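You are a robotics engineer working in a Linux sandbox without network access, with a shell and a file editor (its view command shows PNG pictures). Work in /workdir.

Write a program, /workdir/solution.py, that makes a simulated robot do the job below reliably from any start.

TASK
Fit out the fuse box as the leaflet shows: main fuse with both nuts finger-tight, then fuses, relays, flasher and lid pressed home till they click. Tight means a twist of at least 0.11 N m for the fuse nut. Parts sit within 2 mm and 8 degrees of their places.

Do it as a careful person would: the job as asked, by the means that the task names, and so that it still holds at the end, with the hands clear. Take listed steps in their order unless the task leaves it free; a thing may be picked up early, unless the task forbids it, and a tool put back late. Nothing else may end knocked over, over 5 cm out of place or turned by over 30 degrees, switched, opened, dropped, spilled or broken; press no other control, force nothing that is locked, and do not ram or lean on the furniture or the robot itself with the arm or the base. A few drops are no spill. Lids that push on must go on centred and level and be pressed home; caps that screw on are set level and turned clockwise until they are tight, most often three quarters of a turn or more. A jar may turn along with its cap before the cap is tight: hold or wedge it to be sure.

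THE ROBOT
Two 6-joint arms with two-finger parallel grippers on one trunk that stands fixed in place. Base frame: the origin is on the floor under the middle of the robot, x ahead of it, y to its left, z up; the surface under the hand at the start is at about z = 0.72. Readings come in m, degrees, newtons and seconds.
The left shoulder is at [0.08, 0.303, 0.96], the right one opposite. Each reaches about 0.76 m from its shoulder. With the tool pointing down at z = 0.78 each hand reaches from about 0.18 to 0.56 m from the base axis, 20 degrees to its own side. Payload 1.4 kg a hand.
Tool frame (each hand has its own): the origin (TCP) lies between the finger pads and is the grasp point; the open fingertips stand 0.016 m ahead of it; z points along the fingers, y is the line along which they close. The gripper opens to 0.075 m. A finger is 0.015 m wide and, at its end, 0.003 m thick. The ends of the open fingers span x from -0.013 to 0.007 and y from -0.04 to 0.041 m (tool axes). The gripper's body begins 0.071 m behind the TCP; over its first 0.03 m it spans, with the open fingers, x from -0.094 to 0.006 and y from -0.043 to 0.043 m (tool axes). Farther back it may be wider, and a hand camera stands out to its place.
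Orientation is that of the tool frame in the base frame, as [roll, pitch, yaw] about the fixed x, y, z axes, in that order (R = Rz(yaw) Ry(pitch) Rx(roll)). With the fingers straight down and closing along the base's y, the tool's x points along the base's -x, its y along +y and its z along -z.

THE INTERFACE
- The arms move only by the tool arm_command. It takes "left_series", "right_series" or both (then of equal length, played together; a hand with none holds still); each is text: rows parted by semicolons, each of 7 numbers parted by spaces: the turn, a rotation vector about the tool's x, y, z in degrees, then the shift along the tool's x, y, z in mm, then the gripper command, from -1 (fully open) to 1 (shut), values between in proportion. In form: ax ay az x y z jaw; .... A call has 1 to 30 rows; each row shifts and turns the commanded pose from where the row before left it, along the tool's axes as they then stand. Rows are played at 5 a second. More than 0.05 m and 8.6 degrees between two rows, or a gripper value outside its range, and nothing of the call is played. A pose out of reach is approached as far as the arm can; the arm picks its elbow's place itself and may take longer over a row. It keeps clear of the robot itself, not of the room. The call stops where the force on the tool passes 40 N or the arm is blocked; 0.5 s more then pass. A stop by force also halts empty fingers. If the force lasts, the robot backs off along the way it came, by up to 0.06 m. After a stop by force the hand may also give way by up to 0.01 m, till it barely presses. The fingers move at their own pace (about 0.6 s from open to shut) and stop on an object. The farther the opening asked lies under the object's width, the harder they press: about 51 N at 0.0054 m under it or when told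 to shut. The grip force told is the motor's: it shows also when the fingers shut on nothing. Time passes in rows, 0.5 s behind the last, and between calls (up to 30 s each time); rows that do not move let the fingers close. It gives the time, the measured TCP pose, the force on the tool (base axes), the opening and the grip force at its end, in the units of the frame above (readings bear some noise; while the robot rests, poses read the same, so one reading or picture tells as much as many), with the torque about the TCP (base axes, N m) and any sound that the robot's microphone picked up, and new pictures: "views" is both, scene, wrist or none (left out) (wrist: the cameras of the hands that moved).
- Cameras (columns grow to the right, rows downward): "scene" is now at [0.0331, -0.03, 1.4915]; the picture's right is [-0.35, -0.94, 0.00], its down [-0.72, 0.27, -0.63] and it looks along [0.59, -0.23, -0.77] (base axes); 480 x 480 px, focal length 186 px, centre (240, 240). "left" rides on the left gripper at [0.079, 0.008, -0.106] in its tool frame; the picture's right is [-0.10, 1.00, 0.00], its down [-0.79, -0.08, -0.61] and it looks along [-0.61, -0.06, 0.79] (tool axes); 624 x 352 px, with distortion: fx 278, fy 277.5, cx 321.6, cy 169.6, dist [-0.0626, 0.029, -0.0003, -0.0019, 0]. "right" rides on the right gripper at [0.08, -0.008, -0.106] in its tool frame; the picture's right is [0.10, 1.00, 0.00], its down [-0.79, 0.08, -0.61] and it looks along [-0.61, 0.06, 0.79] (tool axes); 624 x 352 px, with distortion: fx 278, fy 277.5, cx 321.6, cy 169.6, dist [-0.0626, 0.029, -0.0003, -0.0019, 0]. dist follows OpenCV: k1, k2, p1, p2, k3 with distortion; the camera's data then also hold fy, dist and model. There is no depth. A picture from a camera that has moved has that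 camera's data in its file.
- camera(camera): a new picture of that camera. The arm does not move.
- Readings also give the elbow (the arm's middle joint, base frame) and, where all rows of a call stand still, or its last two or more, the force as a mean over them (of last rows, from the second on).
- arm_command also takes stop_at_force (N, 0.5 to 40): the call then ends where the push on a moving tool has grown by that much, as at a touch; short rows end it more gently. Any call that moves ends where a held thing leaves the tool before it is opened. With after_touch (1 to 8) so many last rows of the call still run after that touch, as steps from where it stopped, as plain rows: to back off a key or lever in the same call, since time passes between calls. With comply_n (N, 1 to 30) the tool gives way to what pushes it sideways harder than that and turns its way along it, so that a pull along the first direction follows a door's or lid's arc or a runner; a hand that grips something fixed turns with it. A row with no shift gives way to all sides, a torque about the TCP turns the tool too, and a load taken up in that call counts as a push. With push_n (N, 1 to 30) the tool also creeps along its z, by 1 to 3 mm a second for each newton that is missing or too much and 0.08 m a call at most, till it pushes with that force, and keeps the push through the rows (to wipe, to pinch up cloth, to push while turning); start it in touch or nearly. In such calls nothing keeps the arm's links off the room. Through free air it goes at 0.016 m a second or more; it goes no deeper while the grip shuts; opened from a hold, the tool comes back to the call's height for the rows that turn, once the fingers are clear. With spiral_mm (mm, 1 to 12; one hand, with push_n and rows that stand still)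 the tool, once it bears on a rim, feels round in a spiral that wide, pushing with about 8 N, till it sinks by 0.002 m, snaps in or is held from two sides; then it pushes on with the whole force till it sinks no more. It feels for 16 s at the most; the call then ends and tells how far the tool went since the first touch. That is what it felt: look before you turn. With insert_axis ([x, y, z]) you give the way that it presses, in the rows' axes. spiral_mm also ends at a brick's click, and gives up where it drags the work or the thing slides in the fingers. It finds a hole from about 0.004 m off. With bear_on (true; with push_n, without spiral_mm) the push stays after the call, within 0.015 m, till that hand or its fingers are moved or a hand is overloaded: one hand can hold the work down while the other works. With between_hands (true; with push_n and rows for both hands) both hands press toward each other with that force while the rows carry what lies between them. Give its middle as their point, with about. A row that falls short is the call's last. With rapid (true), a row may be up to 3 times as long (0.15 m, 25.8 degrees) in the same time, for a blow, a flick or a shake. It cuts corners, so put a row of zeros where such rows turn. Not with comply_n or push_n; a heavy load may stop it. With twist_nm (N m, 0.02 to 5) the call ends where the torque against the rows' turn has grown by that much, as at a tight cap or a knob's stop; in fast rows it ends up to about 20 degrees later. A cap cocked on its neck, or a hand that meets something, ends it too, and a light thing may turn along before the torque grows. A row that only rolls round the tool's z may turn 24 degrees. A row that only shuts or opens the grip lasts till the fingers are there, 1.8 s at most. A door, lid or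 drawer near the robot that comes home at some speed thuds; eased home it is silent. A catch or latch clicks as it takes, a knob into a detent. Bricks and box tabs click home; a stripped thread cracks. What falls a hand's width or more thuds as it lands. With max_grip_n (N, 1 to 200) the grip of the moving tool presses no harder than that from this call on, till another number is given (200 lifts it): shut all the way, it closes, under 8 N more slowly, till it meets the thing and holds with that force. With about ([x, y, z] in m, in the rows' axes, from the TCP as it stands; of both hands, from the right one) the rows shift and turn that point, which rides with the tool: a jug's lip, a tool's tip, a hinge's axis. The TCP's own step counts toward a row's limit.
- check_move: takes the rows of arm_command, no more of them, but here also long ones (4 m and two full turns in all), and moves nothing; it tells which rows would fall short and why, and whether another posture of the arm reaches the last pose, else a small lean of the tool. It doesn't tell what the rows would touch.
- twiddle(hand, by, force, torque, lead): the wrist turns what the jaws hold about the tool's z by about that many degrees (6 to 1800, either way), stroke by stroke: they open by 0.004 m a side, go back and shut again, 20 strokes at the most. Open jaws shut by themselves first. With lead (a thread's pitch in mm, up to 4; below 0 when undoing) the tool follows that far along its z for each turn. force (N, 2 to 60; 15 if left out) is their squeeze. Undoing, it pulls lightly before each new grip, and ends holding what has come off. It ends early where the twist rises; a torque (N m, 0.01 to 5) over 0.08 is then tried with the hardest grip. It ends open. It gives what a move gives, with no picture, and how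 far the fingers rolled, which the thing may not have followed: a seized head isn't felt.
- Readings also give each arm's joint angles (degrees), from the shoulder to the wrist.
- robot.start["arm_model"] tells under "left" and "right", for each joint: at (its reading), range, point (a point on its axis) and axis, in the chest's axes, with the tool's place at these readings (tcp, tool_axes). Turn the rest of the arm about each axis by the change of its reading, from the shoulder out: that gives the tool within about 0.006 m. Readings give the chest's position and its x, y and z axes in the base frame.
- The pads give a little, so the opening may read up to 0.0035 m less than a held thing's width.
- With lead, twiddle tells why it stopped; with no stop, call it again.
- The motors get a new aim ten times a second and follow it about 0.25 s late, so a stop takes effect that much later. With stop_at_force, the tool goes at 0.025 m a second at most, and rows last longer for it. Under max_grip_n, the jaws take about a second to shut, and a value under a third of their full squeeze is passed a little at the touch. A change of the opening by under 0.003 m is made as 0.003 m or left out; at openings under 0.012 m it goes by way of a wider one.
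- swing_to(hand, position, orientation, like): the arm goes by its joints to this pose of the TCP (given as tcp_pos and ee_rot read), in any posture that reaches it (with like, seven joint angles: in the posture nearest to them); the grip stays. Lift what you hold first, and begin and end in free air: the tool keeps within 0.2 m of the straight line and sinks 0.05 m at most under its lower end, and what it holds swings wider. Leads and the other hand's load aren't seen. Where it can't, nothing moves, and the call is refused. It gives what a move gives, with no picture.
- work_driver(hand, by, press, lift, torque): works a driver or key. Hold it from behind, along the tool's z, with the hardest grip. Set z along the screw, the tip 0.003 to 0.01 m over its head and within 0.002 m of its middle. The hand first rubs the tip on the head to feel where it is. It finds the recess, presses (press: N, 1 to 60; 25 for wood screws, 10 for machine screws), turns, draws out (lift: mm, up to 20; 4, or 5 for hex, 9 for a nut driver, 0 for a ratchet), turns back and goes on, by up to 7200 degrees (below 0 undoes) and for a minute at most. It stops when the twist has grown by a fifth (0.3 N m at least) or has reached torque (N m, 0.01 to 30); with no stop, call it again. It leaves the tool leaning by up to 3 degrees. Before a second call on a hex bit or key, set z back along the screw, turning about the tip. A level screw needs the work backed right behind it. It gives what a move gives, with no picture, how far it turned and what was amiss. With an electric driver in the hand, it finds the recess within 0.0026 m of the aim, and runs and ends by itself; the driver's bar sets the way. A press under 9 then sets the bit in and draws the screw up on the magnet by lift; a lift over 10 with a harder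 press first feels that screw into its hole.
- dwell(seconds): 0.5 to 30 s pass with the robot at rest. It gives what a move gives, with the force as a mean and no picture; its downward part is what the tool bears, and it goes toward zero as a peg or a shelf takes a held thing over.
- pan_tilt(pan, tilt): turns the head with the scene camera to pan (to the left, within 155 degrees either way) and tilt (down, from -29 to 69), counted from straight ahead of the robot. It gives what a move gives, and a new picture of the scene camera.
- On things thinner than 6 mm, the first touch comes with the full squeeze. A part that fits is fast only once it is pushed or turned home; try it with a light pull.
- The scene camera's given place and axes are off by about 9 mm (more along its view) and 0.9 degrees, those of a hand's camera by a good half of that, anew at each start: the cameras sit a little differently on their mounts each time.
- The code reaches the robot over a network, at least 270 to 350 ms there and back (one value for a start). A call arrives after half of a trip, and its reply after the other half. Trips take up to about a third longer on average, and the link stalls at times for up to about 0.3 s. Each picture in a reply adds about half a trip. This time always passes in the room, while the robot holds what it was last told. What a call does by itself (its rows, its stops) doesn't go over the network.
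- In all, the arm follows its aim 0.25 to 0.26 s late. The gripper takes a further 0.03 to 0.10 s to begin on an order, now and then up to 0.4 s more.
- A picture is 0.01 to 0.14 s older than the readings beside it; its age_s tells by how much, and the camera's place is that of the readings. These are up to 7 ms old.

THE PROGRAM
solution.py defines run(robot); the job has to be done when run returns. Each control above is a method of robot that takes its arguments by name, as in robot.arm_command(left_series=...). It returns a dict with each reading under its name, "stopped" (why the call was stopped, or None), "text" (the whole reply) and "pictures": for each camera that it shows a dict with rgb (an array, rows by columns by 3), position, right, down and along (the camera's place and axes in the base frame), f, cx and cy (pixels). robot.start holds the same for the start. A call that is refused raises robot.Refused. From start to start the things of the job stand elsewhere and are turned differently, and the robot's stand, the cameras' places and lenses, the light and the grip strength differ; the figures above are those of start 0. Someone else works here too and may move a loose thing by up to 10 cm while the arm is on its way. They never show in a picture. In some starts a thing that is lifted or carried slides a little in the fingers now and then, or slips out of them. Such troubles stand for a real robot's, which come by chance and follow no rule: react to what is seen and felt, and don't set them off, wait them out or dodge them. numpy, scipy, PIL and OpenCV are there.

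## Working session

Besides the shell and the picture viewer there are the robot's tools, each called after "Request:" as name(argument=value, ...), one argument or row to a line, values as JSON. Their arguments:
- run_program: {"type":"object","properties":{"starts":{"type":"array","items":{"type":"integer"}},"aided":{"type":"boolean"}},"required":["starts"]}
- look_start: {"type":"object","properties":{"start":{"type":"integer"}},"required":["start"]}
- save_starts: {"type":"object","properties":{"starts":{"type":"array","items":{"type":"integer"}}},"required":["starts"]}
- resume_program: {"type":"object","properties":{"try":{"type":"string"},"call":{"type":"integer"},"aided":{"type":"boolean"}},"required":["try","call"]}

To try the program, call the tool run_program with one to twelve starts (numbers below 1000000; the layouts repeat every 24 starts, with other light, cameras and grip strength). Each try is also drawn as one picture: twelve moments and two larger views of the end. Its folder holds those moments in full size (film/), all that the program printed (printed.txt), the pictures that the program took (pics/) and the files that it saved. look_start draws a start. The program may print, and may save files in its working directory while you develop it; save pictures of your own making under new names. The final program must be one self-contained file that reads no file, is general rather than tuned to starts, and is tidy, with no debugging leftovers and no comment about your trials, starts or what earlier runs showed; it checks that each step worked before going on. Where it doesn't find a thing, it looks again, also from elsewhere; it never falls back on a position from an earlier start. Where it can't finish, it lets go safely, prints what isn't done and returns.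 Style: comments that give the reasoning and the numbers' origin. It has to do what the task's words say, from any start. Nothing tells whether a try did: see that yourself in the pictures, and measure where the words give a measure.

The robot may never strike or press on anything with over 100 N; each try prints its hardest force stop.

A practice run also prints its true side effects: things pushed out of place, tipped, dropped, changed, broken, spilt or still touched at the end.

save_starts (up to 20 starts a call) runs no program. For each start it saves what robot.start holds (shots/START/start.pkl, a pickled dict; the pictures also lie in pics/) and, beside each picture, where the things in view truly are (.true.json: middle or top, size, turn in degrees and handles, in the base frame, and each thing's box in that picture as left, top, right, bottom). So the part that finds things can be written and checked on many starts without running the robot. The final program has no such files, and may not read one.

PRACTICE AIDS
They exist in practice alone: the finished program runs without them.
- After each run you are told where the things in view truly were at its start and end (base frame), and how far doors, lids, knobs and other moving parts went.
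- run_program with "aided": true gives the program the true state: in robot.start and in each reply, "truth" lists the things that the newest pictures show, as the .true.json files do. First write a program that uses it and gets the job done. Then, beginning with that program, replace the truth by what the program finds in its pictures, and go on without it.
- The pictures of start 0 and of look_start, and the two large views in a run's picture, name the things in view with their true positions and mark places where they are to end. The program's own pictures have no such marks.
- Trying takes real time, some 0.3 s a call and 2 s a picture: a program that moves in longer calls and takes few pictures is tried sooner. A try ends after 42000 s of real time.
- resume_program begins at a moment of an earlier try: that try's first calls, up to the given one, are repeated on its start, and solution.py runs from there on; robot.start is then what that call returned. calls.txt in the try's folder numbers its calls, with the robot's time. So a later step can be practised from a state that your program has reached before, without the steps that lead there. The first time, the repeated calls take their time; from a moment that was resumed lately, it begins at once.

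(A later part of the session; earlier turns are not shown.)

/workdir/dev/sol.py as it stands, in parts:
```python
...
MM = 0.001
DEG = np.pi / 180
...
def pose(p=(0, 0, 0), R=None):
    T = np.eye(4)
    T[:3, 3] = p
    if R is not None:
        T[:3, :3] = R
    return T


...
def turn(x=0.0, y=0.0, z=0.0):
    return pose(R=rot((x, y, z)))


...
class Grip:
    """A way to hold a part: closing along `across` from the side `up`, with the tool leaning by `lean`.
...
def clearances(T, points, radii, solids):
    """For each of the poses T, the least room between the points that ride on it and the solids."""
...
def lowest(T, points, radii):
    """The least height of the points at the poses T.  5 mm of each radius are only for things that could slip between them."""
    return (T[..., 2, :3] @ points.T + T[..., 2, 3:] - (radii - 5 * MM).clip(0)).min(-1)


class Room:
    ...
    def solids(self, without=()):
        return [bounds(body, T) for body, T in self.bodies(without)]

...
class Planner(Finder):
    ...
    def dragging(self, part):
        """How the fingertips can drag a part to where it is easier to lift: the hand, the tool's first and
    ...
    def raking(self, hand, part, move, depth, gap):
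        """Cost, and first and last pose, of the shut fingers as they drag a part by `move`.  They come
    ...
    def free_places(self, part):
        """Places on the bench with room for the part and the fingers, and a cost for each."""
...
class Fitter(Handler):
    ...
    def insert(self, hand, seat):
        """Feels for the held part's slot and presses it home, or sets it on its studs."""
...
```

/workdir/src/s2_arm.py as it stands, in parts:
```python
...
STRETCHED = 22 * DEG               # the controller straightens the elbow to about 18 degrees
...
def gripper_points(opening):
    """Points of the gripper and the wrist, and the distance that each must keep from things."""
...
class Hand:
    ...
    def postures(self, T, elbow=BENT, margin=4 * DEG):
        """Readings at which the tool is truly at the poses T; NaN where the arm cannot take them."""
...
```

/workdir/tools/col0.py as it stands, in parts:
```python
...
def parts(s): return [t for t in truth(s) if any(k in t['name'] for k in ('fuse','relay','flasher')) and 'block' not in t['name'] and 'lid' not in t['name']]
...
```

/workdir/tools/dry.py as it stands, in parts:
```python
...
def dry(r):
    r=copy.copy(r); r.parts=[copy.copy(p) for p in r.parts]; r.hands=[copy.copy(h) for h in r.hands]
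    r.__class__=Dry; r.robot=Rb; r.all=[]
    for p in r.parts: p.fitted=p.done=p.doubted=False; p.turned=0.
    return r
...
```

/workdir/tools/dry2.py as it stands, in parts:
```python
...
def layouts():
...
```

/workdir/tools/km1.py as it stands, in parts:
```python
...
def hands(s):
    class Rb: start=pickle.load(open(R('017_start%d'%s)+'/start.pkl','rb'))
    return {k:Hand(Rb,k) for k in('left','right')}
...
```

```bash
cd /workdir && cat > /tmp/d.py <<'E'
import sys; sys.path.insert(0,'/workdir/tools')
from dry2 import *
S=layouts()
r=dry(S[18])
p=r.parts[2]; h=r.hands[0]
old=r.raking
def rk(hand,part,move,depth,gap):
    o=Planner.raking(r,hand,part,move,depth,gap); print(hand.side,move/MM,depth,o[0]); return o
r.raking=rk
print(r.dragging(p))
print(len(r.free_places(r.parts[17])[0]))
E
python3 /tmp/d.py | head -40; sed -n 135,203p src/s2_arm.py
```

```text
left [100.   0.   0.] 0.0055 inf
left [100.   0.   0.] 0.003 inf
right [100.   0.   0.] 0.0055 inf
right [100.   0.   0.] 0.003 inf
left [96.59 25.88  0.  ] 0.0055 inf
left [96.59 25.88  0.  ] 0.003 inf
right [96.59 25.88  0.  ] 0.0055 inf
right [96.59 25.88  0.  ] 0.003 inf
left [ 96.59 -25.88   0.  ] 0.0055 inf
left [ 96.59 -25.88   0.  ] 0.003 inf
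right [ 96.59 -25.88   0.  ] 0.0055 inf
right [ 96.59 -25.88   0.  ] 0.003 inf
left [ 86.6 -50.    0. ] 0.0055 inf
left [ 86.6 -50.    0. ] 0.003 inf
right [ 86.6 -50.    0. ] 0.0055 inf
right [ 86.6 -50.    0. ] 0.003 inf
left [86.6 50.   0. ] 0.0055 inf
left [86.6 50.   0. ] 0.003 inf
right [86.6 50.   0. ] 0.0055 inf
right [86.6 50.   0. ] 0.003 inf
left [ 70.71 -70.71   0.  ] 0.0055 inf
left [ 70.71 -70.71   0.  ] 0.003 inf
right [ 70.71 -70.71   0.  ] 0.0055 inf
right [ 70.71 -70.71   0.  ] 0.003 inf
left [45.96 45.96  0.  ] 0.0055 inf
left [45.96 45.96  0.  ] 0.003 inf
right [45.96 45.96  0.  ] 0.0055 inf
right [45.96 45.96  0.  ] 0.003 inf
left [ 50.  -86.6   0. ] 0.0055 inf
left [ 50.  -86.6   0. ] 0.003 inf
right [ 50.  -86.6   0. ] 0.0055 inf
right [ 50.  -86.6   0. ] 0.003 inf
left [37.5  64.95  0.  ] 0.0055 inf
left [37.5  64.95  0.  ] 0.003 inf
right [37.5  64.95  0.  ] 0.0055 inf
right [37.5  64.95  0.  ] 0.003 inf
None
48
        """The arm's six angles for tool poses T, each up to a sign and a constant; NaN if too far.

        Shoulder, elbow and wrist pitch work in one upright plane, in which a point is written as a
        complex number: reach + i height.
        """
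        wrist = T[..., :3, :3] @ self.wrist + T[..., :3, 3] - self.shoulder
        swing = np.arctan2(wrist[..., 1], wrist[..., 0])
        flat = (T[..., 0, :3] + 1j * T[..., 1, :3]) * np.exp(-1j * swing)[..., None]
        x, y, z = np.moveaxis(flat.real + 1j * T[..., 2, :3], -1, 0)
        z = z / np.abs(z)
        upper, fore, short = self.links
        span = np.hypot(wrist[..., 0], wrist[..., 1]) + 1j * wrist[..., 2] - short * z - self.hinge
        cosine = (np.abs(span) ** 2 - upper ** 2 - fore ** 2) / (2 * upper * fore)
        bend = np.arccos(np.where(np.abs(cosine) < 1, cosine, np.nan))
        lift = np.angle(span) + np.arctan2(fore * np.sin(bend), upper + fore * np.cos(bend))
        return np.stack([swing, lift, bend, wrap(np.angle(z) - lift + bend), np.arcsin(flat.imag[..., 2].clip(-1, 1)),
                         np.arctan2((y / z).imag, -(x / z).imag)], -1)

    def postures(self, T, elbow=BENT, margin=4 * DEG):
        """Readings at which the tool is truly at the poses T; NaN where the arm cannot take them."""
        true = self.angles(T) * self.signs + self.zeros
        q = true - self.offsets
        near = ((q > self.limits[:, 0] - 5 * DEG) & (q < self.limits[:, 1] + 5 * DEG)).all(-1)
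        for _ in range(5 * near.any()):
            q[near] = true[near] - self.slip(q[near])
        fine = near & ((q > self.limits[:, 0] + margin) & (q < self.limits[:, 1] - margin)).all(-1) & (q[..., 2] > elbow)
        return np.where(fine[..., None], q, np.nan)

    def solve(self, T, elbow=STRETCHED, margin=2 * DEG):
        q = self.postures(T, elbow, margin)
        if np.isnan(q[0]):
            raise Trouble("out of the %s arm's reach" % self.side)
        return q

    # -- readings

    def read(self, reply):
        """Takes the state from a reply.  The joints come in tenths of a degree, and the tool's
        position in tenths of a millimetre; together they give the joints more finely."""
        name = self.side + "_"
        q = np.array(reply[name + "joint angles"], float)[JOINTS] * DEG
        R = Rotation.from_euler("xyz", reply[name + "ee_rot"], degrees=True).as_matrix()
        self.reading = pose(reply[name + "tcp_pos"], R)
        T, J = self.chain(q)
        weights = np.array([6e3] * 3 + [2e3] * 9)
        error = np.r_[self.reading[:3, 3] - T[:3, 3], rotvec(R @ T[:3, :3].T), np.zeros(6)]
        self.q = q + np.linalg.lstsq(np.vstack([J.T, np.eye(6)]) * weights[:, None], error * weights, rcond=None)[0]
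        self.opening = reply[name + "opening"]
        self.grip_force = reply[name + "gripper_force"]
        self.force = np.array(reply.get(name + "mean force", reply[name + "contact_force"]), float)
        self.moment = np.array(reply[name + "moment"], float)
        self.reply = reply

    def holding(self):
        return self.load is not None and self.opening > self.load.kind.thinnest

    def clicked(self):
        return "snap" in self.heard or "click" in self.heard

    def check_load(self):
        if not self.holding():
            raise Trouble("the %s slipped from the fingers" % self.load.name)

    def view(self, picture=None):
        """A picture of this hand's camera (a new one if none is given) with its true pose."""
        view = View(picture or self.robot.camera(camera=self.side)["pictures"][self.side])
        view.q, view.opening, view.tool, view.hand = self.q.copy(), self.opening, self.tool(), self
        view.T = view.tool @ self.eye
        margin = 2 if len(self.sightings) > 8 else 16        # pixels; the camera's mount is some 5 mm off at first
```

```bash
cd /workdir && cat > /tmp/d.py <<'E'
import sys; sys.path.insert(0,'/workdir/tools')
from dry2 import *
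S=layouts()
r=dry(S[18])
p=r.parts[2]; h=r.hands[0]
print(p.T[:3,3]/MM)
pts,rad=gripper_points(0.025)
for lean in (-40,-46,-50,-54,-58):
  for yaw in range(-180,180,15):
    g=Grip(p.kind,Z,Y,lean*DEG,0.008)
    T=pose(p.T[:3,3])@turn(z=yaw*DEG)@g.G; q=h.postures(T,STRETCHED)
    if not np.isnan(q[0]):
        per=[clearances(T[None],pts,rad,[s])[0] for s in r.solids([p])]; k=int(np.argmin(per))
        S_=r.solids([p])[-1]
        w=[clearances(T[None],pts[i:i+1],rad[i:i+1],[S_])[0] for i in np.flatnonzero(rad>.005)]; i=np.flatnonzero(rad>.005)[np.argmin(w)]
        if per[-1]>-.025: print(lean,yaw,(q/DEG).astype(int),'%.1f'%(per[k]/MM),k,'guard %.1f'%(per[-1]/MM),pts[i]/MM,'floor %.1f'%((lowest(T,pts,rad)-r.bench)/MM))
E
python3 /tmp/d.py | head -60; grep -n "check_move" dev/*.py | head
```

```text
[170.28 350.35 725.  ]
-46 -45 [ 13  49 136  33 110 -25] -23.2 66 guard -23.2 [  86.    0. -114.] floor -8.8
-46 -30 [  5  50 131  38 106 -20] -21.3 66 guard -21.3 [  86.    0. -114.] floor -8.8
-46 -15 [ -3  51 128  42 102 -15] -20.0 66 guard -20.0 [  86.    0. -114.] floor -8.8
-46 0 [-12  52 125  45  97 -10] -19.6 66 guard -19.6 [  86.    0. -114.] floor -8.8
-46 15 [-20  53 123  46  93  -5] -20.0 66 guard -20.0 [  86.    0. -114.] floor -8.8
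-46 30 [-29  53 123  47  88  -1] -23.7 65 guard -21.3 [  86.    0. -114.] floor -8.8
-46 45 [-37  52 124  46  83   3] -28.5 65 guard -23.2 [  86.    0. -114.] floor -8.8
-50 -60 [ 23  52 139  30 115 -27] -22.6 66 guard -22.6 [   6.  -47. -100.] floor -14.0
-50 -45 [ 14  53 133  37 111 -23] -17.2 66 guard -17.2 [  86.    0. -114.] floor -14.0
-50 -30 [  5  54 129  42 107 -18] -14.0 66 guard -14.0 [  86.    0. -114.] floor -14.0
-50 -15 [ -3  55 125  46 102 -14] -11.9 66 guard -11.9 [  86.    0. -114.] floor -14.0
-50 0 [-11  55 122  49  98  -9] -11.2 66 guard -11.2 [  86.    0. -114.] floor -14.0
-50 15 [-20  56 120  50  93  -5] -11.9 66 guard -11.9 [  86.    0. -114.] floor -14.0
-50 30 [-29  56 120  51  88  -1] -25.2 65 guard -14.0 [  86.    0. -114.] floor -14.0
-50 45 [-37  55 121  50  83   2] -23.7 65 guard -17.2 [  86.    0. -114.] floor -14.0
-50 60 [-46  55 123  48  78   7] -23.5 65 guard -22.6 [   6.   47. -100.] floor -14.0
-54 -75 [ 34  55 142  26 120 -29] -24.4 66 guard -24.4 [  86.    0. -114.] floor -19.0
-54 -60 [ 24  55 136  34 116 -25] -19.4 66 guard -19.4 [   6.  -47. -100.] floor -19.0
-54 -45 [ 14  56 131  40 112 -21] -11.9 66 guard -11.9 [  86.    0. -114.] floor -19.0
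-54 -30 [  5  57 126  45 108 -17] -7.4 66 guard -7.4 [  86.    0. -114.] floor -19.0
-54 -15 [ -3  58 122  49 103 -13] -4.6 66 guard -4.6 [  86.    0. -114.] floor -19.0
-54 0 [-11  59 119  52  98  -9] -3.6 66 guard -3.6 [  86.    0. -114.] floor -19.0
-54 15 [-20  59 118  54  93  -5] -4.6 66 guard -4.6 [  86.    0. -114.] floor -19.0
-54 30 [-29  59 117  54  88  -1] -23.7 65 guard -7.4 [  86.    0. -114.] floor -19.0
-54 45 [-37  59 118  53  83   2] -30.4 65 guard -11.9 [  86.    0. -114.] floor -19.0
-54 60 [-46  58 120  51  78   6] -30.3 65 guard -19.4 [   6.   47. -100.] floor -19.0
-54 75 [-55  57 124  48  73  10] -28.8 65 guard -24.4 [  86.    0. -114.] floor -19.0
-58 -75 [ 34  58 139  29 121 -27] -22.5 66 guard -22.5 [  86.    0. -114.] floor -23.9
-58 -60 [ 24  59 133  37 118 -23] -15.7 66 guard -15.7 [   6.  -47. -100.] floor -23.9
-58 -45 [ 15  59 128  44 113 -19] -7.9 66 guard -7.9 [  6.   -47.   -87.33] floor -23.9
-58 -30 [  6  60 123  49 109 -15] -1.0 66 guard -1.0 [  86.    0. -114.] floor -23.9
-58 -15 [ -2  61 119  53 104 -12] 2.5 66 guard 2.5 [  86.    0. -114.] floor -23.9
-58 0 [-11  62 117  56  99  -8] 3.7 66 guard 3.7 [  86.    0. -114.] floor -23.9
-58 15 [-20  62 115  57  93  -4] -3.9 65 guard 2.5 [  86.    0. -114.] floor -23.9
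-58 30 [-29  62 115  58  88  -1] -19.2 65 guard -1.0 [  86.    0. -114.] floor -23.9
-58 45 [-37  62 116  57  82   1] -37.4 65 guard -7.9 [  6.    47.   -87.33] floor -23.9
-58 60 [-46  61 118  55  77   5] -37.3 65 guard -15.7 [   6.   47. -100.] floor -23.9
-58 75 [-55  60 121  51  72   9] -35.2 65 guard -22.5 [  86.    0. -114.] floor -23.9
dev/e4.py:5:    r = h.robot.check_move(**{h.side + '_series': ' '.join('%.3f' % v for v in (*d[3:] / DEG, *d[:3] / MM, h.jaw))})
```

```bash
cd /workdir && cat src/dbg.py dev/full.py dev/e14.py dev/e20.py dev/e4.py; sed -n 232,400p src/s2_arm.py
```

```text
import pickle as _pk, os as _os, time as _time, sys as _sys  #DBG
np.set_printoptions(precision=2, suppress=True, linewidth=220)  #DBG
_D = dict(n=0, calls=0, f=None, t=None, t0=_time.time(), on=_os.path.exists('.link'), sim=0)  #DBG
def log(*a):  #DBG
    if not _D['on']: return print(*a) if _os.environ.get('V') else None  #DBG
    if _D['f'] is None: _D['f'] = open('log.txt', 'w')  #DBG
    print('[%d %d %.0f]' % (_D['calls'], _D['n'], _D['sim']), *a, file=_D['f'], flush=True)  #DBG
def trace(h, r):  #DBG
    if not _D['on']: return  #DBG
    if _D['t'] is None: _D['t'] = open('trace.txt', 'w')  #DBG
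    _D['calls'] += 1; _D['sim'] = r['time']; _D['truth'] = r.get('truth')  #DBG
    extra = [l for l in r['text'].splitlines() if not l.startswith(('left_', 'right_', 'time', 'chest', 'head')) and 'joints allow' not in l]  #DBG
    print(_D['calls'], r['time'], '%.0f/%.0f' % (_time.time() - _D['t0'], _time.process_time()), _sys._getframe(2).f_code.co_name, h.side[0], 'tip', apply(h.tool(), (0, 0, TIP)) / MM, 'q', h.q / DEG, 'F', h.force, 'M', h.moment, 'op', h.opening, h.grip_force, r['stopped'] or '', *extra, file=_D['t'], flush=True)  #DBG
    if _time.time() - _D['t0'] > _D.get('limit', 1e9): raise _Stop()  #DBG
class _Stop(Exception): pass  #DBG
def keep_view(v):  #DBG
    if not _D['on']: return  #DBG
    _D['n'] += 1; v.n = _D['n']; d = dict(v.__dict__); d['side'] = d.pop('hand').side if 'hand' in d else 'scene'  #DBG
    d['rgb'] = cv2.imencode('.png', v.rgb)[1]; d['free'] = cv2.imencode('.png', v.free)[1]; d['truth'] = _D.get('truth')  #DBG
    _os.makedirs('v', exist_ok=True); _pk.dump(d, open('v/%04d.pkl' % _D['n'], 'wb'))  #DBG
def load_view(run, n):  #DBG
    v = View.__new__(View); v.__dict__ = _pk.load(open('%s/v/%04d.pkl' % (run, n), 'rb'))  #DBG
    v.rgb = cv2.imdecode(v.rgb, -1); v.free = cv2.imdecode(v.free, -1); return v  #DBG
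def draw(v, shapes, centre=None, size=60, zoom=4, text=''):  #DBG
    c = v.project(shapes[0][1][:3, 3] if centre is None else centre)  #DBG
    im = cv2.warpAffine(v.rgb[:, :, ::-1], np.array([[zoom, 0, zoom * (size / 2 - c[0])], [0, zoom, zoom * (size / 2 - c[1])]]), (int(size * zoom),) * 2, flags=cv2.INTER_CUBIC)  #DBG
    im = np.ascontiguousarray(np.clip(im * float(np.clip(150 / (np.percentile(im, 80) + 1), 1, 2.2)), 0, 255).astype(np.uint8))  #DBG
    for k, (shape, T) in enumerate(shapes):  #DBG
        for p in (v.project(apply(T, visible_edges(shape, T, v, ())[0])) - c + size / 2) * zoom:  #DBG
            cv2.circle(im, tuple(int(x) for x in np.clip(p, -1e4, 1e4) * 8), 6, [(255, 255, 0), (255, 0, 255), (0, 255, 0)][k % 3], -1, cv2.LINE_AA, 3)  #DBG
    cv2.putText(im, text, (3, 13), 0, .42, (0, 255, 255), 1); return im  #DBG
class _P(_pk.Pickler):  #DBG
    def persistent_id(self, o):  #DBG
        if o is _D.get('robot', 0): return 'robot'  #DBG
        if isinstance(o, type) and globals().get(o.__name__) is o and o.__module__ == View.__module__: return 'c' + o.__name__  #DBG
        if isinstance(o, Kind): return 'k' + [k for k, v in KINDS.items() if v is o][0]  #DBG
        if isinstance(o, np.ndarray) and o.ndim > 1 and o.shape[:2] == (352, 624): return 'none'  #DBG
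class _U(_pk.Unpickler):  #DBG
    def persistent_load(self, p): return _D.get('robot') if p == 'robot' else None if p == 'none' else KINDS[p[1:]] if p[0] == 'k' else globals()[p[1:]]  #DBG
def checkpoint(obj, name):  #DBG
    if not _D['on']: return  #DBG
    _D['robot'] = obj.robot; _os.makedirs('cp', exist_ok=True); log('checkpoint', name)  #DBG
    _P(open('cp/%09.1f_%s.pkl' % (_D['sim'], name.replace(' ', '_')), 'wb')).dump(obj)  #DBG
def restore(robot, path=None):  #DBG
    import glob; _D['robot'] = robot  #DBG
    if path is None:  #DBG
        c = glob.glob('/workdir/runs/*_start%s/cp/*.pkl' % _os.getcwd().split('start')[-1])  #DBG
        path = min(sorted(c)[::-1], key=lambda f: round(abs(float(f.split('/')[-1].split('_')[0]) - robot.start['time']), 1))  #DBG
    log('restore', path, robot and robot.start['time']); obj = _U(open(path, 'rb')).load()  #DBG
    if getattr(obj, 'block', None) is None: obj.block = obj.box @ BLOCK_PLACE  #DBG
    for h in obj.hands: h.errors = np.r_[h.errors, 0][:18]  #DBG
    for h in obj.hands if robot else (): q = h.q; h.read(robot.start); log('drift', (h.q - q) / DEG)  #DBG
    return obj  #DBG
_S = []  #DBG
def shot(v, shapes, text='', centre=None, size=None):  #DBG
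    if not _D['on']: return  #DBG
    if size is None: size = float(np.clip(2.6 * 278 * (shapes[0][0].high - shapes[0][0].low).max() / np.linalg.norm(shapes[0][1][:3, 3] - v.centre), 60, 400))  #DBG
    _os.makedirs('s', exist_ok=True); _S.append(0)  #DBG
    cv2.imwrite('s/%04d_%d.jpg' % (len(_S), v.n), cv2.resize(draw(v, shapes, centre, size, 240.01 / size, '%d%s %s' % (v.n, v.hand.side[0], text)), (240, 240)))  #DBG
def keep_held(v, kind, T, r):  #DBG
    if not _D['on']: return  #DBG
    _os.makedirs('h', exist_ok=True); _pk.dump(([k for k, x in KINDS.items() if x is kind][0], T, [(h.tool(), h.opening, h.load is not None) for h in r.hands]), open('h/%04d.pkl' % v.n, 'wb'))  #DBG

_run = run
def run(robot):
    _D['limit'] = 210 * 60
    try: _run(robot)
    except _Stop: print('time')

def fresh(robot, name='found'):
    import glob
    s = int(_os.getcwd().split('start')[-1]); r = restore(robot, sorted(glob.glob('/workdir/runs/*_start%d/cp/*_%s.pkl' % (s, name)))[-1])
    for h in r.hands: h.command = h.q.copy()
    for p, n in zip(r.parts, parts_list()): p.seat = n.seat
    return s, r

def run(robot):
    s, r = fresh(robot); _D['limit'] = 14 * 60
    try:
        r.find_block(); log('block', between(r.box @ BLOCK_PLACE, r.block) / U6)
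        r.persist(r.fit, r.parts[12], 2)
    except _Stop: print('time')


def check(h, T, tag):
    d = between(h.forward(h.command), T)
    r = h.robot.check_move(**{h.side + '_series': ' '.join('%.3f' % v for v in (*d[3:] / DEG, *d[:3] / MM, h.jaw))})
    log(tag, r['text'][:260].replace('\n', '|'))
    return r


def run(robot):
    r = Room(robot); L, R = r.hands
    zh, zi = unit((-0.29, -0.44, -0.85)), np.array((0.4, 0.75, -0.53)); zi = unit(zi - zh * (zi @ zh))
    Rh = np.array([-zi, np.cross(zh, -zi), zh]).T
    Ri = np.array([np.cross(-zh, zi), -zh, zi]).T
    p = np.array((.38, 0, .86))
    Th = pose(p, Rh) @ shift(z=-.014); Ti = pose(p, Ri) @ shift(z=-.016 - .006)
    L.set_opening(.019); R.set_opening(.016)
    R.follow(R.arc(R.solve(Ti @ shift(z=-.08))))
    L.follow(L.arc(L.solve(Th @ shift(z=-.08)))); L.go(Th)
    for gap in (.04, .02, .01, 0, -.005, -.01, -.02):
        check(R, Ti @ shift(z=-gap), 'gap %s' % gap)
    for gap in (.04, .02, .01, 0):
        try: R.go(Ti @ shift(z=-gap), 5 * MM)
        except Trouble as e: log(e)
        R.play([R.command]); L.view(); R.view()
    def play(self, commands, **options):
        """Commands the joints as given.  Returns whether all of it was played."""
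        if self.adrift:
            self.rebase()
        rows = self.rows(commands)
        for first in range(0, len(rows), 30):
            reply = self.send(rows[first:first + 30], **options)
            if reply["stopped"] or "out of reach" in reply["text"]:
                self.command, self.adrift, self.stop = self.q.copy(), True, reply["stopped"] or "out of reach"
                self.rebase()
                return False
        self.command = np.array(commands[-1])
        return True

    def rebase(self):
        """Sets the command to where the arm is.  Rows are relative, so that their small errors add up."""
        q, angles = self.q.copy(), Rotation.from_matrix(self.reading[:3, :3]).as_euler("xyz", degrees=True)
        with contextlib.suppress(self.robot.Refused):        # too near the robot's body
            self.take(self.robot.swing_to(hand=self.side, position=self.reading[:3, 3].tolist(),
                                          orientation=angles.tolist(), like=self.reply[self.side + "_joint angles"]))
            self.command, self.adrift = q, False

    def lead(self, direction):
        return np.where(direction > 0, self.edge[1], -self.edge[-1]) * np.abs(direction)

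    def learn(self, missed, way, gain):
        """A joint that fell short has more friction than was thought, one that overshot has less.  The straighter the
        elbow, the more the controller's own aim for it scatters, and the less there is to learn."""
        gain = gain * min(1.0, self.q[2] / (60 * DEG)) ** np.array([0, 2, 3, 0, 0, 0])
        for j in np.flatnonzero(way):
            edge = self.edge[int(way[j])]
            edge[j] = np.clip(edge[j] + gain[j] * np.clip(missed[j] * way[j], -0.6 * DEG, 0.6 * DEG), 0.1 * DEG, FRICTION[j] + 1.5 * DEG)

    def must_play(self, commands, **options):
        if not self.play(commands, **options):
            raise Trouble("the %s arm was stopped: %s" % (self.side, self.stop))

    def follow(self, path, learn=True, push=0.0, **options):
        """Moves the joints along `path`.  A joint only turns while its command leads it by its
        friction lag, so that lead is added on the way and taken off at the end."""
        at, way, commands = self.q.copy(), np.zeros(6), []
        for q in path:
            moving = np.abs(q - at) > 0.04 * DEG
            way = np.where(moving, np.sign(q - at), way)
            if not commands:
                commands.append(at + 0.8 * self.lead(way))
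            at = np.where(moving, q, at)
            commands.append(at + self.lead(way) - push * self.lever((0, 0, TIP))[:, 2] / STIFFNESS)
        self.must_play(commands + commands[-1:] * 2 + [at], **options)
        if learn:
            self.learn(at - self.q, way, np.full(6, 0.6))

    def kick(self, step, **options):
        """A small step of the joints.  A lead that lasts for only one row moves a joint by 0.3 of what
        it has beyond the friction, which gives finer steps than stick and slip otherwise allow."""
        start, way = self.q.copy(), np.sign(step)
        short = np.abs(step) < 0.35 * DEG
        held = start + np.where(short, 0, step + self.lead(way))
        peak = held + np.where(short, step / 0.3 + self.lead(way) + 0.2 * DEG * way, 0)
        self.must_play([held] * (0 if short.all() else 2) + [peak, start + step], **options)
        self.learn(start + step - self.q, way, np.where(short, 1.0, 0.5))

    def line(self, T, step=15 * MM, start=None):
        """Joint path that takes the tool straight to T."""
        A = self.tool(start)
        d = between(A, T)
        count = int(max(np.linalg.norm(d[:3]) / step, np.linalg.norm(d[3:]) / (5 * DEG))) + 1
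        return [self.solve(nudge(A, d * k / count), STRETCHED - 4 * DEG, DEG) for k in range(1, count + 1)]

    def arc(self, goal, start=None):
        """Joint path that turns all joints evenly, in steps of about a row."""
        q = self.q if start is None else start
        count = int(np.abs((goal - q) / [4, 4, 4, 5, 6, 7]).max() / DEG) + 1
        return [q + (goal - q) * k / count for k in range(1, count + 1)]

    def go(self, T, step=15 * MM, **options):
        self.follow(self.line(T, step), **options)

    def lever(self, point):
        """How `point` of the tool moves with each joint (by rows)."""
        T, J = self.chain(self.q + self.slip(self.q))
        return J[:, :3] + np.cross(J[:, 3:], T[:3, :3] @ point)

    def settle(self, T, point=(0, 0, TIP), within=0.5 * MM, angle=0.7 * DEG, weight=1.0, tries=30):
        """Brings `point` of the tool onto its place in the pose T; returns by how much it is still too high.

        T may be a function that tells the pose from a new picture.  Each step of a joint lands a little
        off, so as few joints move as will do: the wrist is left alone once it is within `angle`, and the
        large joints make up for it.  Where a `dip` follows, the error along its way has less `weight`.
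        """
        options = {"views": "wrist"} if callable(T) else {}
        if callable(T):
            self.play([self.command], **options)
        for attempt in range(tries + 1):
            goal = T(self.view(self.reply["pictures"][self.side])) if callable(T) else T
            J, miss = self.lever(point), apply(goal, point) - apply(self.tool(), point)
            scale = np.eye(3) - (1 - weight) * np.outer(unit(J[1]), unit(J[1]))
            error, step = miss @ scale, self.solve(goal) - self.q
            step *= np.abs(step) > angle * np.array([np.inf, np.inf, np.inf, 1, 0.7, 0.7]) * (1 + 0.15 * attempt)
            if (np.linalg.norm(error) < within and not step.any()) or attempt == tries:
                log('settled', attempt, error / MM, 'elbow %.0f' % (self.q[2] / DEG))  #DBG
                return -miss[2]
            J, within = J @ scale, within * 1.08
            error -= step @ J
            for joints in [], [0], [1], [0, 1], [0, 2], [1, 2], [0, 1, 2]:
                turns = np.linalg.solve(J[joints] @ J[joints].T + 1e-4 * np.eye(len(joints)), J[joints] @ error)
                if np.linalg.norm(error - turns @ J[joints]) < 0.7 * within:
                    break
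            step[joints] = turns
            self.kick(step, **options)

    def dip(self, distance, force):
        """Lowers the tool by `distance` and on until it bears with about `force`.  The shoulder alone does
        it: a way that is known exactly, since the other joints stay stuck."""
        down = -self.lever((0, 0, TIP))[1, 2] * np.eye(6)[1]
        start = self.q + 0.9 * self.lead(np.sign(down))
        extra = distance * down / (down @ down) + force * down / STIFFNESS + 0.1 * self.lead(np.sign(down))
        self.play([start + extra * k / 4 for k in range(5)] + [start + extra] * 2 + [self.q.copy()])

    def press(self, T, point, force, onward=False):
        """Moves `point` of the tool straight to its place in T and pushes on with `force`; `onward` from the last push.

        Each joint is commanded beyond its place by just the torque that this force asks of it.  A
        plain command beyond the contact would push askew and let the soft wrist fold.
        """
        goal = self.solve(T, STRETCHED - 4 * DEG, DEG)
        torque = self.lever(point) @ force
        way = np.where(np.abs(goal - self.q) > 0.12 * DEG, np.sign(goal - self.q), 0)
        start = self.command if onward else self.q + 0.9 * self.lead(way)
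        peak = goal + 0.9 * self.lead(way) + torque / STIFFNESS
        self.play([*np.linspace(start, peak, 6)] + [peak] * 3)
        return self.force

    def ease(self):
        self.play([(self.command + self.q) / 2, self.q.copy()])

    def set_opening(self, opening):
        """Opens or closes the fingers to a width, with the arm at rest."""
        self.jaw = float(np.clip(1 - 2 * opening / FULL_OPENING, -1, 1))
        self.play([self.command] * 3)
```

```bash
cd /workdir && for s in 25 27 34 43 38; do tail -1 runs/044_start$s/trace.txt | cut -c1-60; done; tools/l 044_start34 2200 2481 'settled|checkpoint' 170 | head -70
```

```text
2465 5768.2 10165/309 send l tip [254.19 362.63 939.56] q [-
2500 5886.1 10300/318 send r tip [ 252.41 -359.71  938.39] q
3272 7417.7 12603/407 send r tip [450.22 -45.29 756.19] q [3
3384 7671.0 12601/343 send l tip [319.19   4.44 737.53] q [ 
3468 7949.2 12602/369 send l tip [325.39   4.32 724.34] q [ 
[2202 584 5198] held right 7.64 [0.21 0 0.05]
[2208 585 5214] held left 4.00 [-0.81 1.36 -0.34]
[2211 585 5220] shut left 0.0273 0.0280
[2220 587 5244] held left 6.72 [0.51 -0.65 -0.4 ]
[2223 588 5249] box [4 7 8 10 11 12 13 14] [-0.75 -1.33 0.04 -0.08 0 -0.03]
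[2224 589 5251] box [4 8 9 10 11 13 14] [0.11 0.3 0.05 -0.17 0.1 0.19]
[2225 590 5253] box [4 7 8 9 10 11 12 13 14] [-0.61 -1.02 -0.1 -0.07 0.02 -0.07]
[2226 591 5254] box [4 8 9 10 13 14] [-0.3 -0.19 -0.3 -0.15 0.07 0.06]
[2227 592 5256] box [4 8 9 12 13 14] [0.34 0.47 0.04 -0.06 -0.01 0.07]
[2228 593 5258] box [4 8 9 10 11 13 14] [0.13 0.13 0.2 -0.01 0.05 0 ]
[2230 594 5262] box [4 7 8 9 10 12] [-0.28 -0.53 0.56 -0.07 0.04 -0.09]
[2230 594 5262] at [-0.37 -3.41 10.46] [0.11 0.2 -0.06] [-1.37 0.31 0.71] 
[2230 594 5262] gauge 0.5 [10.4 -0.32 13.24]
[2233 595 5267] box [4 7 8 9 11 12 13 14] [-0.62 -1.04 -0.14 -0.06 0.04 0.02]
[2234 596 5268] box [4 7 8 9 10 11 13 14] [-0.41 -0.72 0.24 -0.07 0.05 0.09]
[2235 597 5270] box [4 7 8 9 10 12 14] [-0.48 -1.48 0.44 -0.07 -0.05 -0.11]
[2236 598 5272] box [4 8 9 10 13 14] [-0.53 -0.7 -0.24 -0.07 0.04 -0.03]
[2237 599 5274] box [4 7 8 9 10 11 12 13 14] [-0.46 -0.51 0.11 -0.11 0.03 -0.03]
[2238 600 5275] box [4 7 8 9 10 11 12 13 14] [-0.47 -0.91 0.27 -0.1 -0.02 -0.11]
[2239 601 5277] box [4 7 8 9 10 11 12 13 14] [-0.16 -0.23 0.25 -0.1 -0.02 -0.05]
[2241 602 5281] box [4 7 8 9 10 11 12 14] [-0.3 -0.33 0.07 -0.08 0.04 0.02]
[2241 602 5281] at [-0.49 -0.13 11.02] [-0 0.05 -0.1 ] [-1.55 0.61 1.21] 
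[2242 602 5284] pressed 5.0 [0.29 0.36 5.32]
[2244 603 5287] box [4 7 8 9 10 11 12 14] [-0.68 -0.88 -0.72 -0.13 0.13 0.09]
[2244 603 5287] at [1.59 -0.12 11.42] [-0.1 -0.43 -0.19] [-1.04 0.79 1.91] 
[2245 603 5290] pressed 12.0 [-0.53 1.31 13.24]
[2247 604 5292] box [4 7 8 9 10 12 13 14] [-0.85 -1.07 -1.28 -0.06 0.14 0.03]
[2247 604 5292] at [1.62 -0.2 11.35] [-0.18 -0.39 -0.09] [1.41 0.2 3.15] 
[2247 604 5292] gauge -0.3 [9.22 -0.54 15.08]
[2250 605 5297] box [4 7 8 9 10 12 13 14] [-0.29 -0.12 -0.03 -0.1 0.04 -0.03]
[2251 606 5298] box [4 7 8 9 10 11 12 13 14] [0.14 0.42 0.26 -0.09 0.06 0.08]
[2252 607 5300] box [4 7 8 9 10 11 12 13 14] [-0.37 -0.61 0.29 -0.06 0.05 0.05]
[2254 608 5304] box [4 7 8 9 10 12 13 14] [-0.76 -1.07 -0.36 -0.07 0.13 -0.03]
[2254 608 5304] at [0.01 0.82 10.99] [-0.09 -0.02 -0.12] [0 -0.03 1.37] 
[2255 608 5307] pressed 5.0 [-0.95 0.52 5.7 ]
[2257 609 5310] box [4 7 8 9 11 12 13 14] [-0.08 -0.04 -0.44 -0.06 0.05 0.07]
[2257 609 5310] at [1.34 -0.54 10.65] [-0.23 -0.37 -0.18] [-0.01 0.08 2.36] 
[2258 609 5313] pressed 12.0 [1.74 0.41 15.41]
[2260 610 5316] box [4 7 8 9 11 12 13 14] [-0.42 -0.8 -0.24 -0.07 0.05 -0.02]
[2260 610 5316] at [2.47 -0.98 10.62] [-1.03 -0.47 -0.11] [0.77 0.96 4.64] 
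[2260 610 5316] gauge 0.4 [10.64 -0.27 12.86]
[2263 611 5320] box [4 7 8 9 10 11 12 13 14] [-0.88 -1.48 -0.06 -0.1 0.01 -0.14]
[2264 612 5322] box [4 8 9 10 12 13 14] [-0.94 -2 -0.14 -0.07 0.06 -0.17]
[2265 613 5324] box [4 8 9 10 11 12 13 14] [-0.98 -1.51 0.09 -0.08 -0 -0.27]
[2266 614 5326] box [4 7 8 9 10 11 12 13 14] [-1.24 -1.85 -0.05 -0.13 0.09 -0.16]
[2267 615 5328] box [4 7 8 9 11 12 14] [-0.84 -1.51 0.15 -0.09 0.02 -0.16]
[2268 616 5329] box [4 7 8 9 10 11 12 13 14] [-0.7 -1.2 0.24 -0.11 0.05 -0.06]
[2269 617 5331] box [4 7 8 9 10 11 12 13 14] [0 0.21 0.01 -0.09 0.02 0.03]
[2270 618 5333] box [4 7 8 9 10 11 12 14] [-0.23 0.15 -0.08 -0.07 0.02 -0.03]
[2271 619 5334] box [4 7 8 9 10 11 12 13 14] [-0.5 -0.55 0.01 -0.09 0 -0.09]
[2272 620 5336] box [4 7 8 9 10 11 12 13 14] [-1.16 -1.68 0.09 -0.09 0.07 -0.19]
[2273 621 5338] box [4 7 8 9 10 11 12 13 14] [-1.02 -1.52 0.06 -0.1 0.07 -0.1 ]
[2274 622 5339] box [4 7 8 9 10 11 12 13 14] [-0.88 -1.25 -0.12 -0.11 0.09 -0.13]
[2276 623 5343] box [4 7 8 9 10 11 12 13 14] [-0.55 -0.6 -0.02 -0.08 0.05 -0.09]
[2276 623 5343] at [0.7 -0.27 11.12] [0.01 0.14 -0.09] [1.69 -0.64 0.9 ] 
[2277 623 5346] pressed 5.0 [-0.35 1.07 6.17]
[2279 624 5349] box [4 7 8 9 10 11 12 14] [-0.84 -1.57 0.01 -0.11 0.04 -0.16]
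[2279 624 5349] at [1.03 -0.57 11.03] [-0.08 0.06 -0.12] [-0.28 0.32 2.11] 
[2280 624 5352] pressed 12.0 [0.69 1.01 14.04]
[2282 625 5354] box [4 8 9 10 11 12] [-0.74 -1.27 -0.22 -0.05 0.06 -0.09]
[2282 625 5354] at [1.64 -1.33 10.73] [-0.61 -0.21 -0.22] [-0.93 1.63 4.38] 
[2282 625 5354] gauge 0.3 [11.58 -0.09 11.39]
[2285 626 5359] box [4 8 9 10 11 12 13 14] [-0.18 -0.68 0.25 0.02 -0.09 -0.05]
[2286 627 5361] box [4 8 9 10 11 13 14] [-0.27 -0.28 -0.33 -0.05 0.06 -0.02]
[2287 628 5363] box [4 8 10 11 12 13 14] [-0.3 -0.42 -0.15 -0.11 0.03 0.04]
[2288 629 5365] box [4 8 9 10 11 14] [-0.64 -0.8 -0.23 -0.05 0.08 -0.07]
[2289 630 5367] box [4 8 9 11 12 13 14] [-0.13 -0.4 0.32 -0.02 -0.02 -0.12]
[2290 631 5369] box [4 8 9 10 11 12 13 14] [0.02 0.26 -0.14 -0.03 0.07 0.03]
[2291 632 5372] box [4 8 9 10 11 12] [0.53 0.76 0.34 0.03 -0.04 0.04]
[2292 633 5373] box [4 8 9 10 11 12 13 14] [0.11 0.1 0.09 -0.05 0.01 0.07]
```

```bash
cd /workdir && for n in 030 031 032 033 034 035 036 037 038 039 040 041 042 043 045; do echo -n "$n: "; for d in runs/${n}_*; do [ -f $d/trace.txt ] && echo -n "$(head -1 $d/trace.txt | awk '{print $2}')-$(tail -1 $d/trace.txt | awk '{print $2, $3, $1}') v$(ls $d/v 2>/dev/null| wc -l) | "; done | cut -c1-150; echo " n=$(ls -d runs/${n}_* | wc -l)"; done; tools/l 044_start34 2155 2572 'settled|checkpoint|box \[|pressed' 110 | awk '{ $1="";$2="";$3=""; print }' | cut -c1-70 | paste - - | head -70
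```

```text
030: 0.9-347.0 206/18 151 v72 | 0.9-338.0 199/17 150 v72 | 1.4-316.4 190/17 150 v72 | 
 n=3
031: 5.5-2182.7 2372/73 968 v439 | 2.5-1169.1 827/74 435 v186 | 5.7-861.3 589/66 302 v132 | 3.9-1645.0 1290/82 604 v198 | 
 n=4
032: 2.7-5.6 3/1 2 v0 | 
 n=1
033: 4.7-1591.4 1920/59 764 v360 | 3.7-1648.4 1923/64 780 v326 | 2.5-915.4 972/48 416 v162 | 5.8-1431.1 1733/62 605 v222 | 4.2-1786.1 1921/145 726 v268 | 5
 n=8
034: 999.0-1082.2 1166/2 47 v16 | 
 n=1
035: 3.7-175.0 146/1 52 v0 | 
 n=1
036: 3.7-1714.4 1800/83 803 v258 | 3.1-1163.5 1250/44 579 v167 | 2.9-1538.7 1801/55 780 v338 | 4.8-1652.3 1800/90 696 v200 | 3.1-1491.5 1539/83 682 v202 | 
 n=8
037: 4.7-149.5 99/1 93 v0 | 
 n=1
038: 1.5-62.6 54/1 35 v4 | 1.4-40.5 37/1 21 v4 | 1.7-108.7 95/2 55 v6 | 1.9-87.0 77/2 49 v6 | 
 n=4
039: 1.7-266.9 313/5 145 v34 | 1.5-241.8 285/3 135 v31 | 1.7-328.1 358/6 171 v33 | 1.9-474.6 540/7 287 v65 | 
 n=4
040: 1.6-129.0 139/3 73 v24 | 1.7-589.2 541/39 289 v80 | 1.9-190.1 191/4 113 v29 | 
 n=3
041: 3.1-831.1 720/4 513 v0 | 2.9-838.1 720/4 508 v0 | 4.8-841.1 722/4 485 v0 | 4.6-840.6 721/4 501 v0 | 
 n=4
042: 3.5-172.9 164/4 86 v28 | 2.7-182.3 158/5 88 v28 | 2.9-110.8 103/3 56 v18 | 
 n=3
043: 2.0-161.3 247/2 111 v2 | 
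 n=1
045: 2.9-118.9 139/6 55 v14 | 2.5-103.4 119/4 53 v12 | 1.7-298.8 367/2 144 v0 | 2.4-186.8 219/15 83 v21 | 4.8-180.9 230/33 75 v18 | 
 n=5
   RESULT horn relay	   PICK fan relay right [0 -1 0] [0 0 1] 30 0 0.0210 0.0520
   locate fan relay 0.97 shown 1.00 True [0.7 -0.04 0.12] [-0.21 -0.28	   locate fan relay 0.97 shown 1.00 True [-0.47 -0.97 -0 ] [0.08 -0.13
   shut right 0.035 0.0360	   LAY fan relay [0.3 -0.1 0.73] [0 -1 0]
   PICK fan relay right [0 -1 0] [1 0 0] 0 0 0.0210 0.0440	   locate fan relay 0.87 shown 1.00 True [-1.17 -0.2 -0.05] [-0.1 -0.5
   print blue [0.2 -0.02 -0.02 -0.01]	   locate fan relay 0.87 shown 1.00 True [0.06 0.22 -0.01] [0.1 -0.46 
   shut right 0.0273 0.0280	   MEET [0.39 -0.03 0.84] [-0.34 0.83 -0.44] [0.06 -0.98 -0.2 ] [1 0 0
   held right 7.64 [0.21 0 0.05]	   held left 4.00 [-0.81 1.36 -0.34]
   shut left 0.0273 0.0280	   held left 6.72 [0.51 -0.65 -0.4 ]
   at [-0.37 -3.41 10.46] [0.11 0.2 -0.06] [-1.37 0.31 0.71]	   gauge 0.5 [10.4 -0.32 13.24]
   at [-0.49 -0.13 11.02] [-0 0.05 -0.1 ] [-1.55 0.61 1.21]	   at [1.59 -0.12 11.42] [-0.1 -0.43 -0.19] [-1.04 0.79 1.91]
   at [1.62 -0.2 11.35] [-0.18 -0.39 -0.09] [1.41 0.2 3.15]	   gauge -0.3 [9.22 -0.54 15.08]
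   at [0.01 0.82 10.99] [-0.09 -0.02 -0.12] [0 -0.03 1.37]	   at [1.34 -0.54 10.65] [-0.23 -0.37 -0.18] [-0.01 0.08 2.36]
   at [2.47 -0.98 10.62] [-1.03 -0.47 -0.11] [0.77 0.96 4.64]	   gauge 0.4 [10.64 -0.27 12.86]
   at [0.7 -0.27 11.12] [0.01 0.14 -0.09] [1.69 -0.64 0.9 ]	   at [1.03 -0.57 11.03] [-0.08 0.06 -0.12] [-0.28 0.32 2.11]
   at [1.64 -1.33 10.73] [-0.61 -0.21 -0.22] [-0.93 1.63 4.38]	   gauge 0.3 [11.58 -0.09 11.39]
   at [1.29 0.51 11.33] [-0.28 -0.11 0.1 ] [-2.36 0.73 -0.15]	   at [1.76 -0.29 11.2 ] [-1.36 0.03 -0.03] [0.35 1.28 3.21]
   at [1.2 -1.15 10.87] [-2.1 0.22 0.06] [0.38 0.71 3.88]	   gauge 0.1 [12.14 0.01 10.52]
   held left 5.42 [1.25 -0.35 -0 ]	   at [0.24 0.64 10.57] [-0.04 -0.13 0.01] [1.84 -0.26 1.28]
   at [0.15 0.36 10.38] [-0.06 -0.08 -0.01] [1.14 0.3 2.05]	   at [1.61 -0.35 12.01] [-0.62 -0.06 -0.25] [-4.09 1.76 0.23]
   gauge -1.0 [10 -1.01 15.9 ]	   at [1.86 0.46 9.65] [0.04 0.41 0.14] [-0.39 -0.38 0.03]
   at [1.94 0.36 9.63] [-0.33 0.41 0.24] [0.37 0.63 2.27]	   at [2.17 -0.27 10.69] [-0.57 0.58 0.22] [-3.57 1.17 -0.08]
   gauge 0.3 [11.02 -0.8 14.28]	   at [-0.97 -0.71 9.84] [-0.11 0.24 -0.2 ] [-1.48 0.35 0.63]
   at [-1.07 -1.07 9.67] [-0.15 0.28 -0.22] [0.75 0.09 1.92]	   at [-0.88 -1.06 9.79] [-0.25 0.25 -0.29] [-0.61 0.84 3.27]
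   at [-0.61 -0.82 9.79] [-0.63 0.33 -0.12] [-4.55 1.53 1.37]	   at [-0.21 -0.82 9.83] [-1.03 0.47 -0.06] [0.09 1.94 5.29]
   gauge 1.2 [15.12 0.01 7.76]	   at [0.43 0.94 10.88] [-0.08 0.41 0.37] [4.02 -1.21 1.5 ]
   at [0.65 0.89 10.79] [-1.06 0.62 0.2 ] [-2.75 1.31 2.84]	   at [0.58 0.55 10.72] [-1.19 0.65 0.11] [-2.15 1.32 3.45]
   gauge 0.3 [16.11 0.2 6.18]	   held left 4.22 [0.74 -0.65 -0.39]
   at [0.72 0.31 11.05] [-0.11 0.08 0.03] [1.94 -0.38 0.87]	   at [1.6 -0.3 10.58] [-1.14 0.22 0.24] [0.12 0.63 3.53]
   at [1.45 -0.65 10.43] [-1.39 0.31 0.21] [1.42 0.04 2.98]	   gauge 0.6 [18.88 -0.03 2.54]
   at [-1.13 -0.71 11.61] [-0.12 0.06 -0.23] [0.73 -0.39 0.89]	   at [-0.65 -0.45 11.89] [-0.12 0 -0.37] [-0.8 0.55 2.01]
   at [-0.9 -1.34 11.29] [-0.86 0.2 -0.34] [-0.79 1.28 3.82]	   gauge -0.3 [17.92 -0.23 4.09]
   at [0.34 -1.26 11.43] [-0.13 0.16 -0.2 ] [3.08 -1.02 1.06]	   at [1.26 -1.71 11.26] [-1.11 0.11 -0.16] [-1.29 1.37 3.44]
   at [1.28 -1.95 11.05] [-1.83 0.27 -0.22] [-1.88 1.61 3.61]	   gauge -0.1 [17.72 -0.27 4.4 ]
   at [0.18 0.74 11.52] [-0.09 0.26 0.09] [1.87 -0.38 1.03]	   at [0.89 -1.79 10.55] [-1.44 0.14 -0.09] [3.12 -0.46 2.98]
   at [1.51 -2.38 10.44] [-1.77 0.08 -0.19] [-3.96 0.8 0.5 ]	   gauge 0.6 [19.79 0.16 1.09]
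   held left 3.76 [1.87 -0.67 -0.2 ]	   TROUBLE the fan relay did not go in
   LAY fan relay [0.36 0.1 0.74] [-0 -0 1]	   faces relay [0.52 2.18 0.43 2.13 0.62 3.22]
   faces relay [0.07 2.43 0.02 1.67 -0.01 1.92]	   faces relay [0.14 2.97 0 2.74 -0.04 2.08]
   faces relay [0.18 1.19 0.07 1.27 0.04 1.24]	   cand blue relay 0.62 [-153.01 85.86 -4.87] True
   print blue [0.11 -0.02 -0.01 -0 ]	   cand blue relay 0.18 [-123.55 20.05 -14.29] False
   faces relay [0.53 2.24 0.48 2.53 0.63 3.3 ]	   faces relay [0.2 1.41 0.07 1.22 0.05 1.31]
   faces relay [0.07 2.43 0.02 1.67 -0.01 1.92]	   faces relay [0.14 2.97 0 2.74 -0.04 2.08]
   cand blue relay 0.63 [-152.29 86.55 -4.91] True	   print blue [0.09 -0.01 -0.01 -0 ]
   cand blue relay 0.20 [-129.03 19.1 -14.34] False	   FOUND fan relay 0.63 [0.35 0.08 0.74] [0 0 1]
   PICK fan relay left [0 0 1] [0 1 0] 30 0 0.0110 0.0440	   locate fan relay 0.84 shown 1.00 True [0.47 -1.94 0.19] [0.06 0.44 
   print blue [0.14 -0.01 -0.01 -0.01]	   locate fan relay 0.78 shown 1.00 True [0.12 0.36 -0 ] [0.07 0.37 -0
   shut left 0.027 0.0280	   held left 6.74 [0.14 -0.32 -0.22]
   box	   box
   box	   box
   box	   box
   box	   box
   at [-1.38 -2.59 10.81] [0.29 0.61 -0.08] [-0.95 -0.09 0.72]	   gauge 0.2 [4.14 -0.28 17.86]
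   at [0.36 0.17 7.87] [-0.09 0.09 -0.07] [-0.18 -0.64 1.13]	   at [0.43 0.12 5.66] [-0.07 0.15 -0.1 ] [-2.27 1.52 4.24]
   at [0.4 0.13 4.16] [-0.02 0.22 -0.09] [-3.42 1.92 3.53]	   at [0.81 -0.03 -0.51] [-0.1 0.23 -0.23] [-2.33 1 6.39] heard: snap
   RESULT fan relay	   PICK pump relay right [0 -1 0] [1 0 0] 0 0 0.0210 0.0440
```

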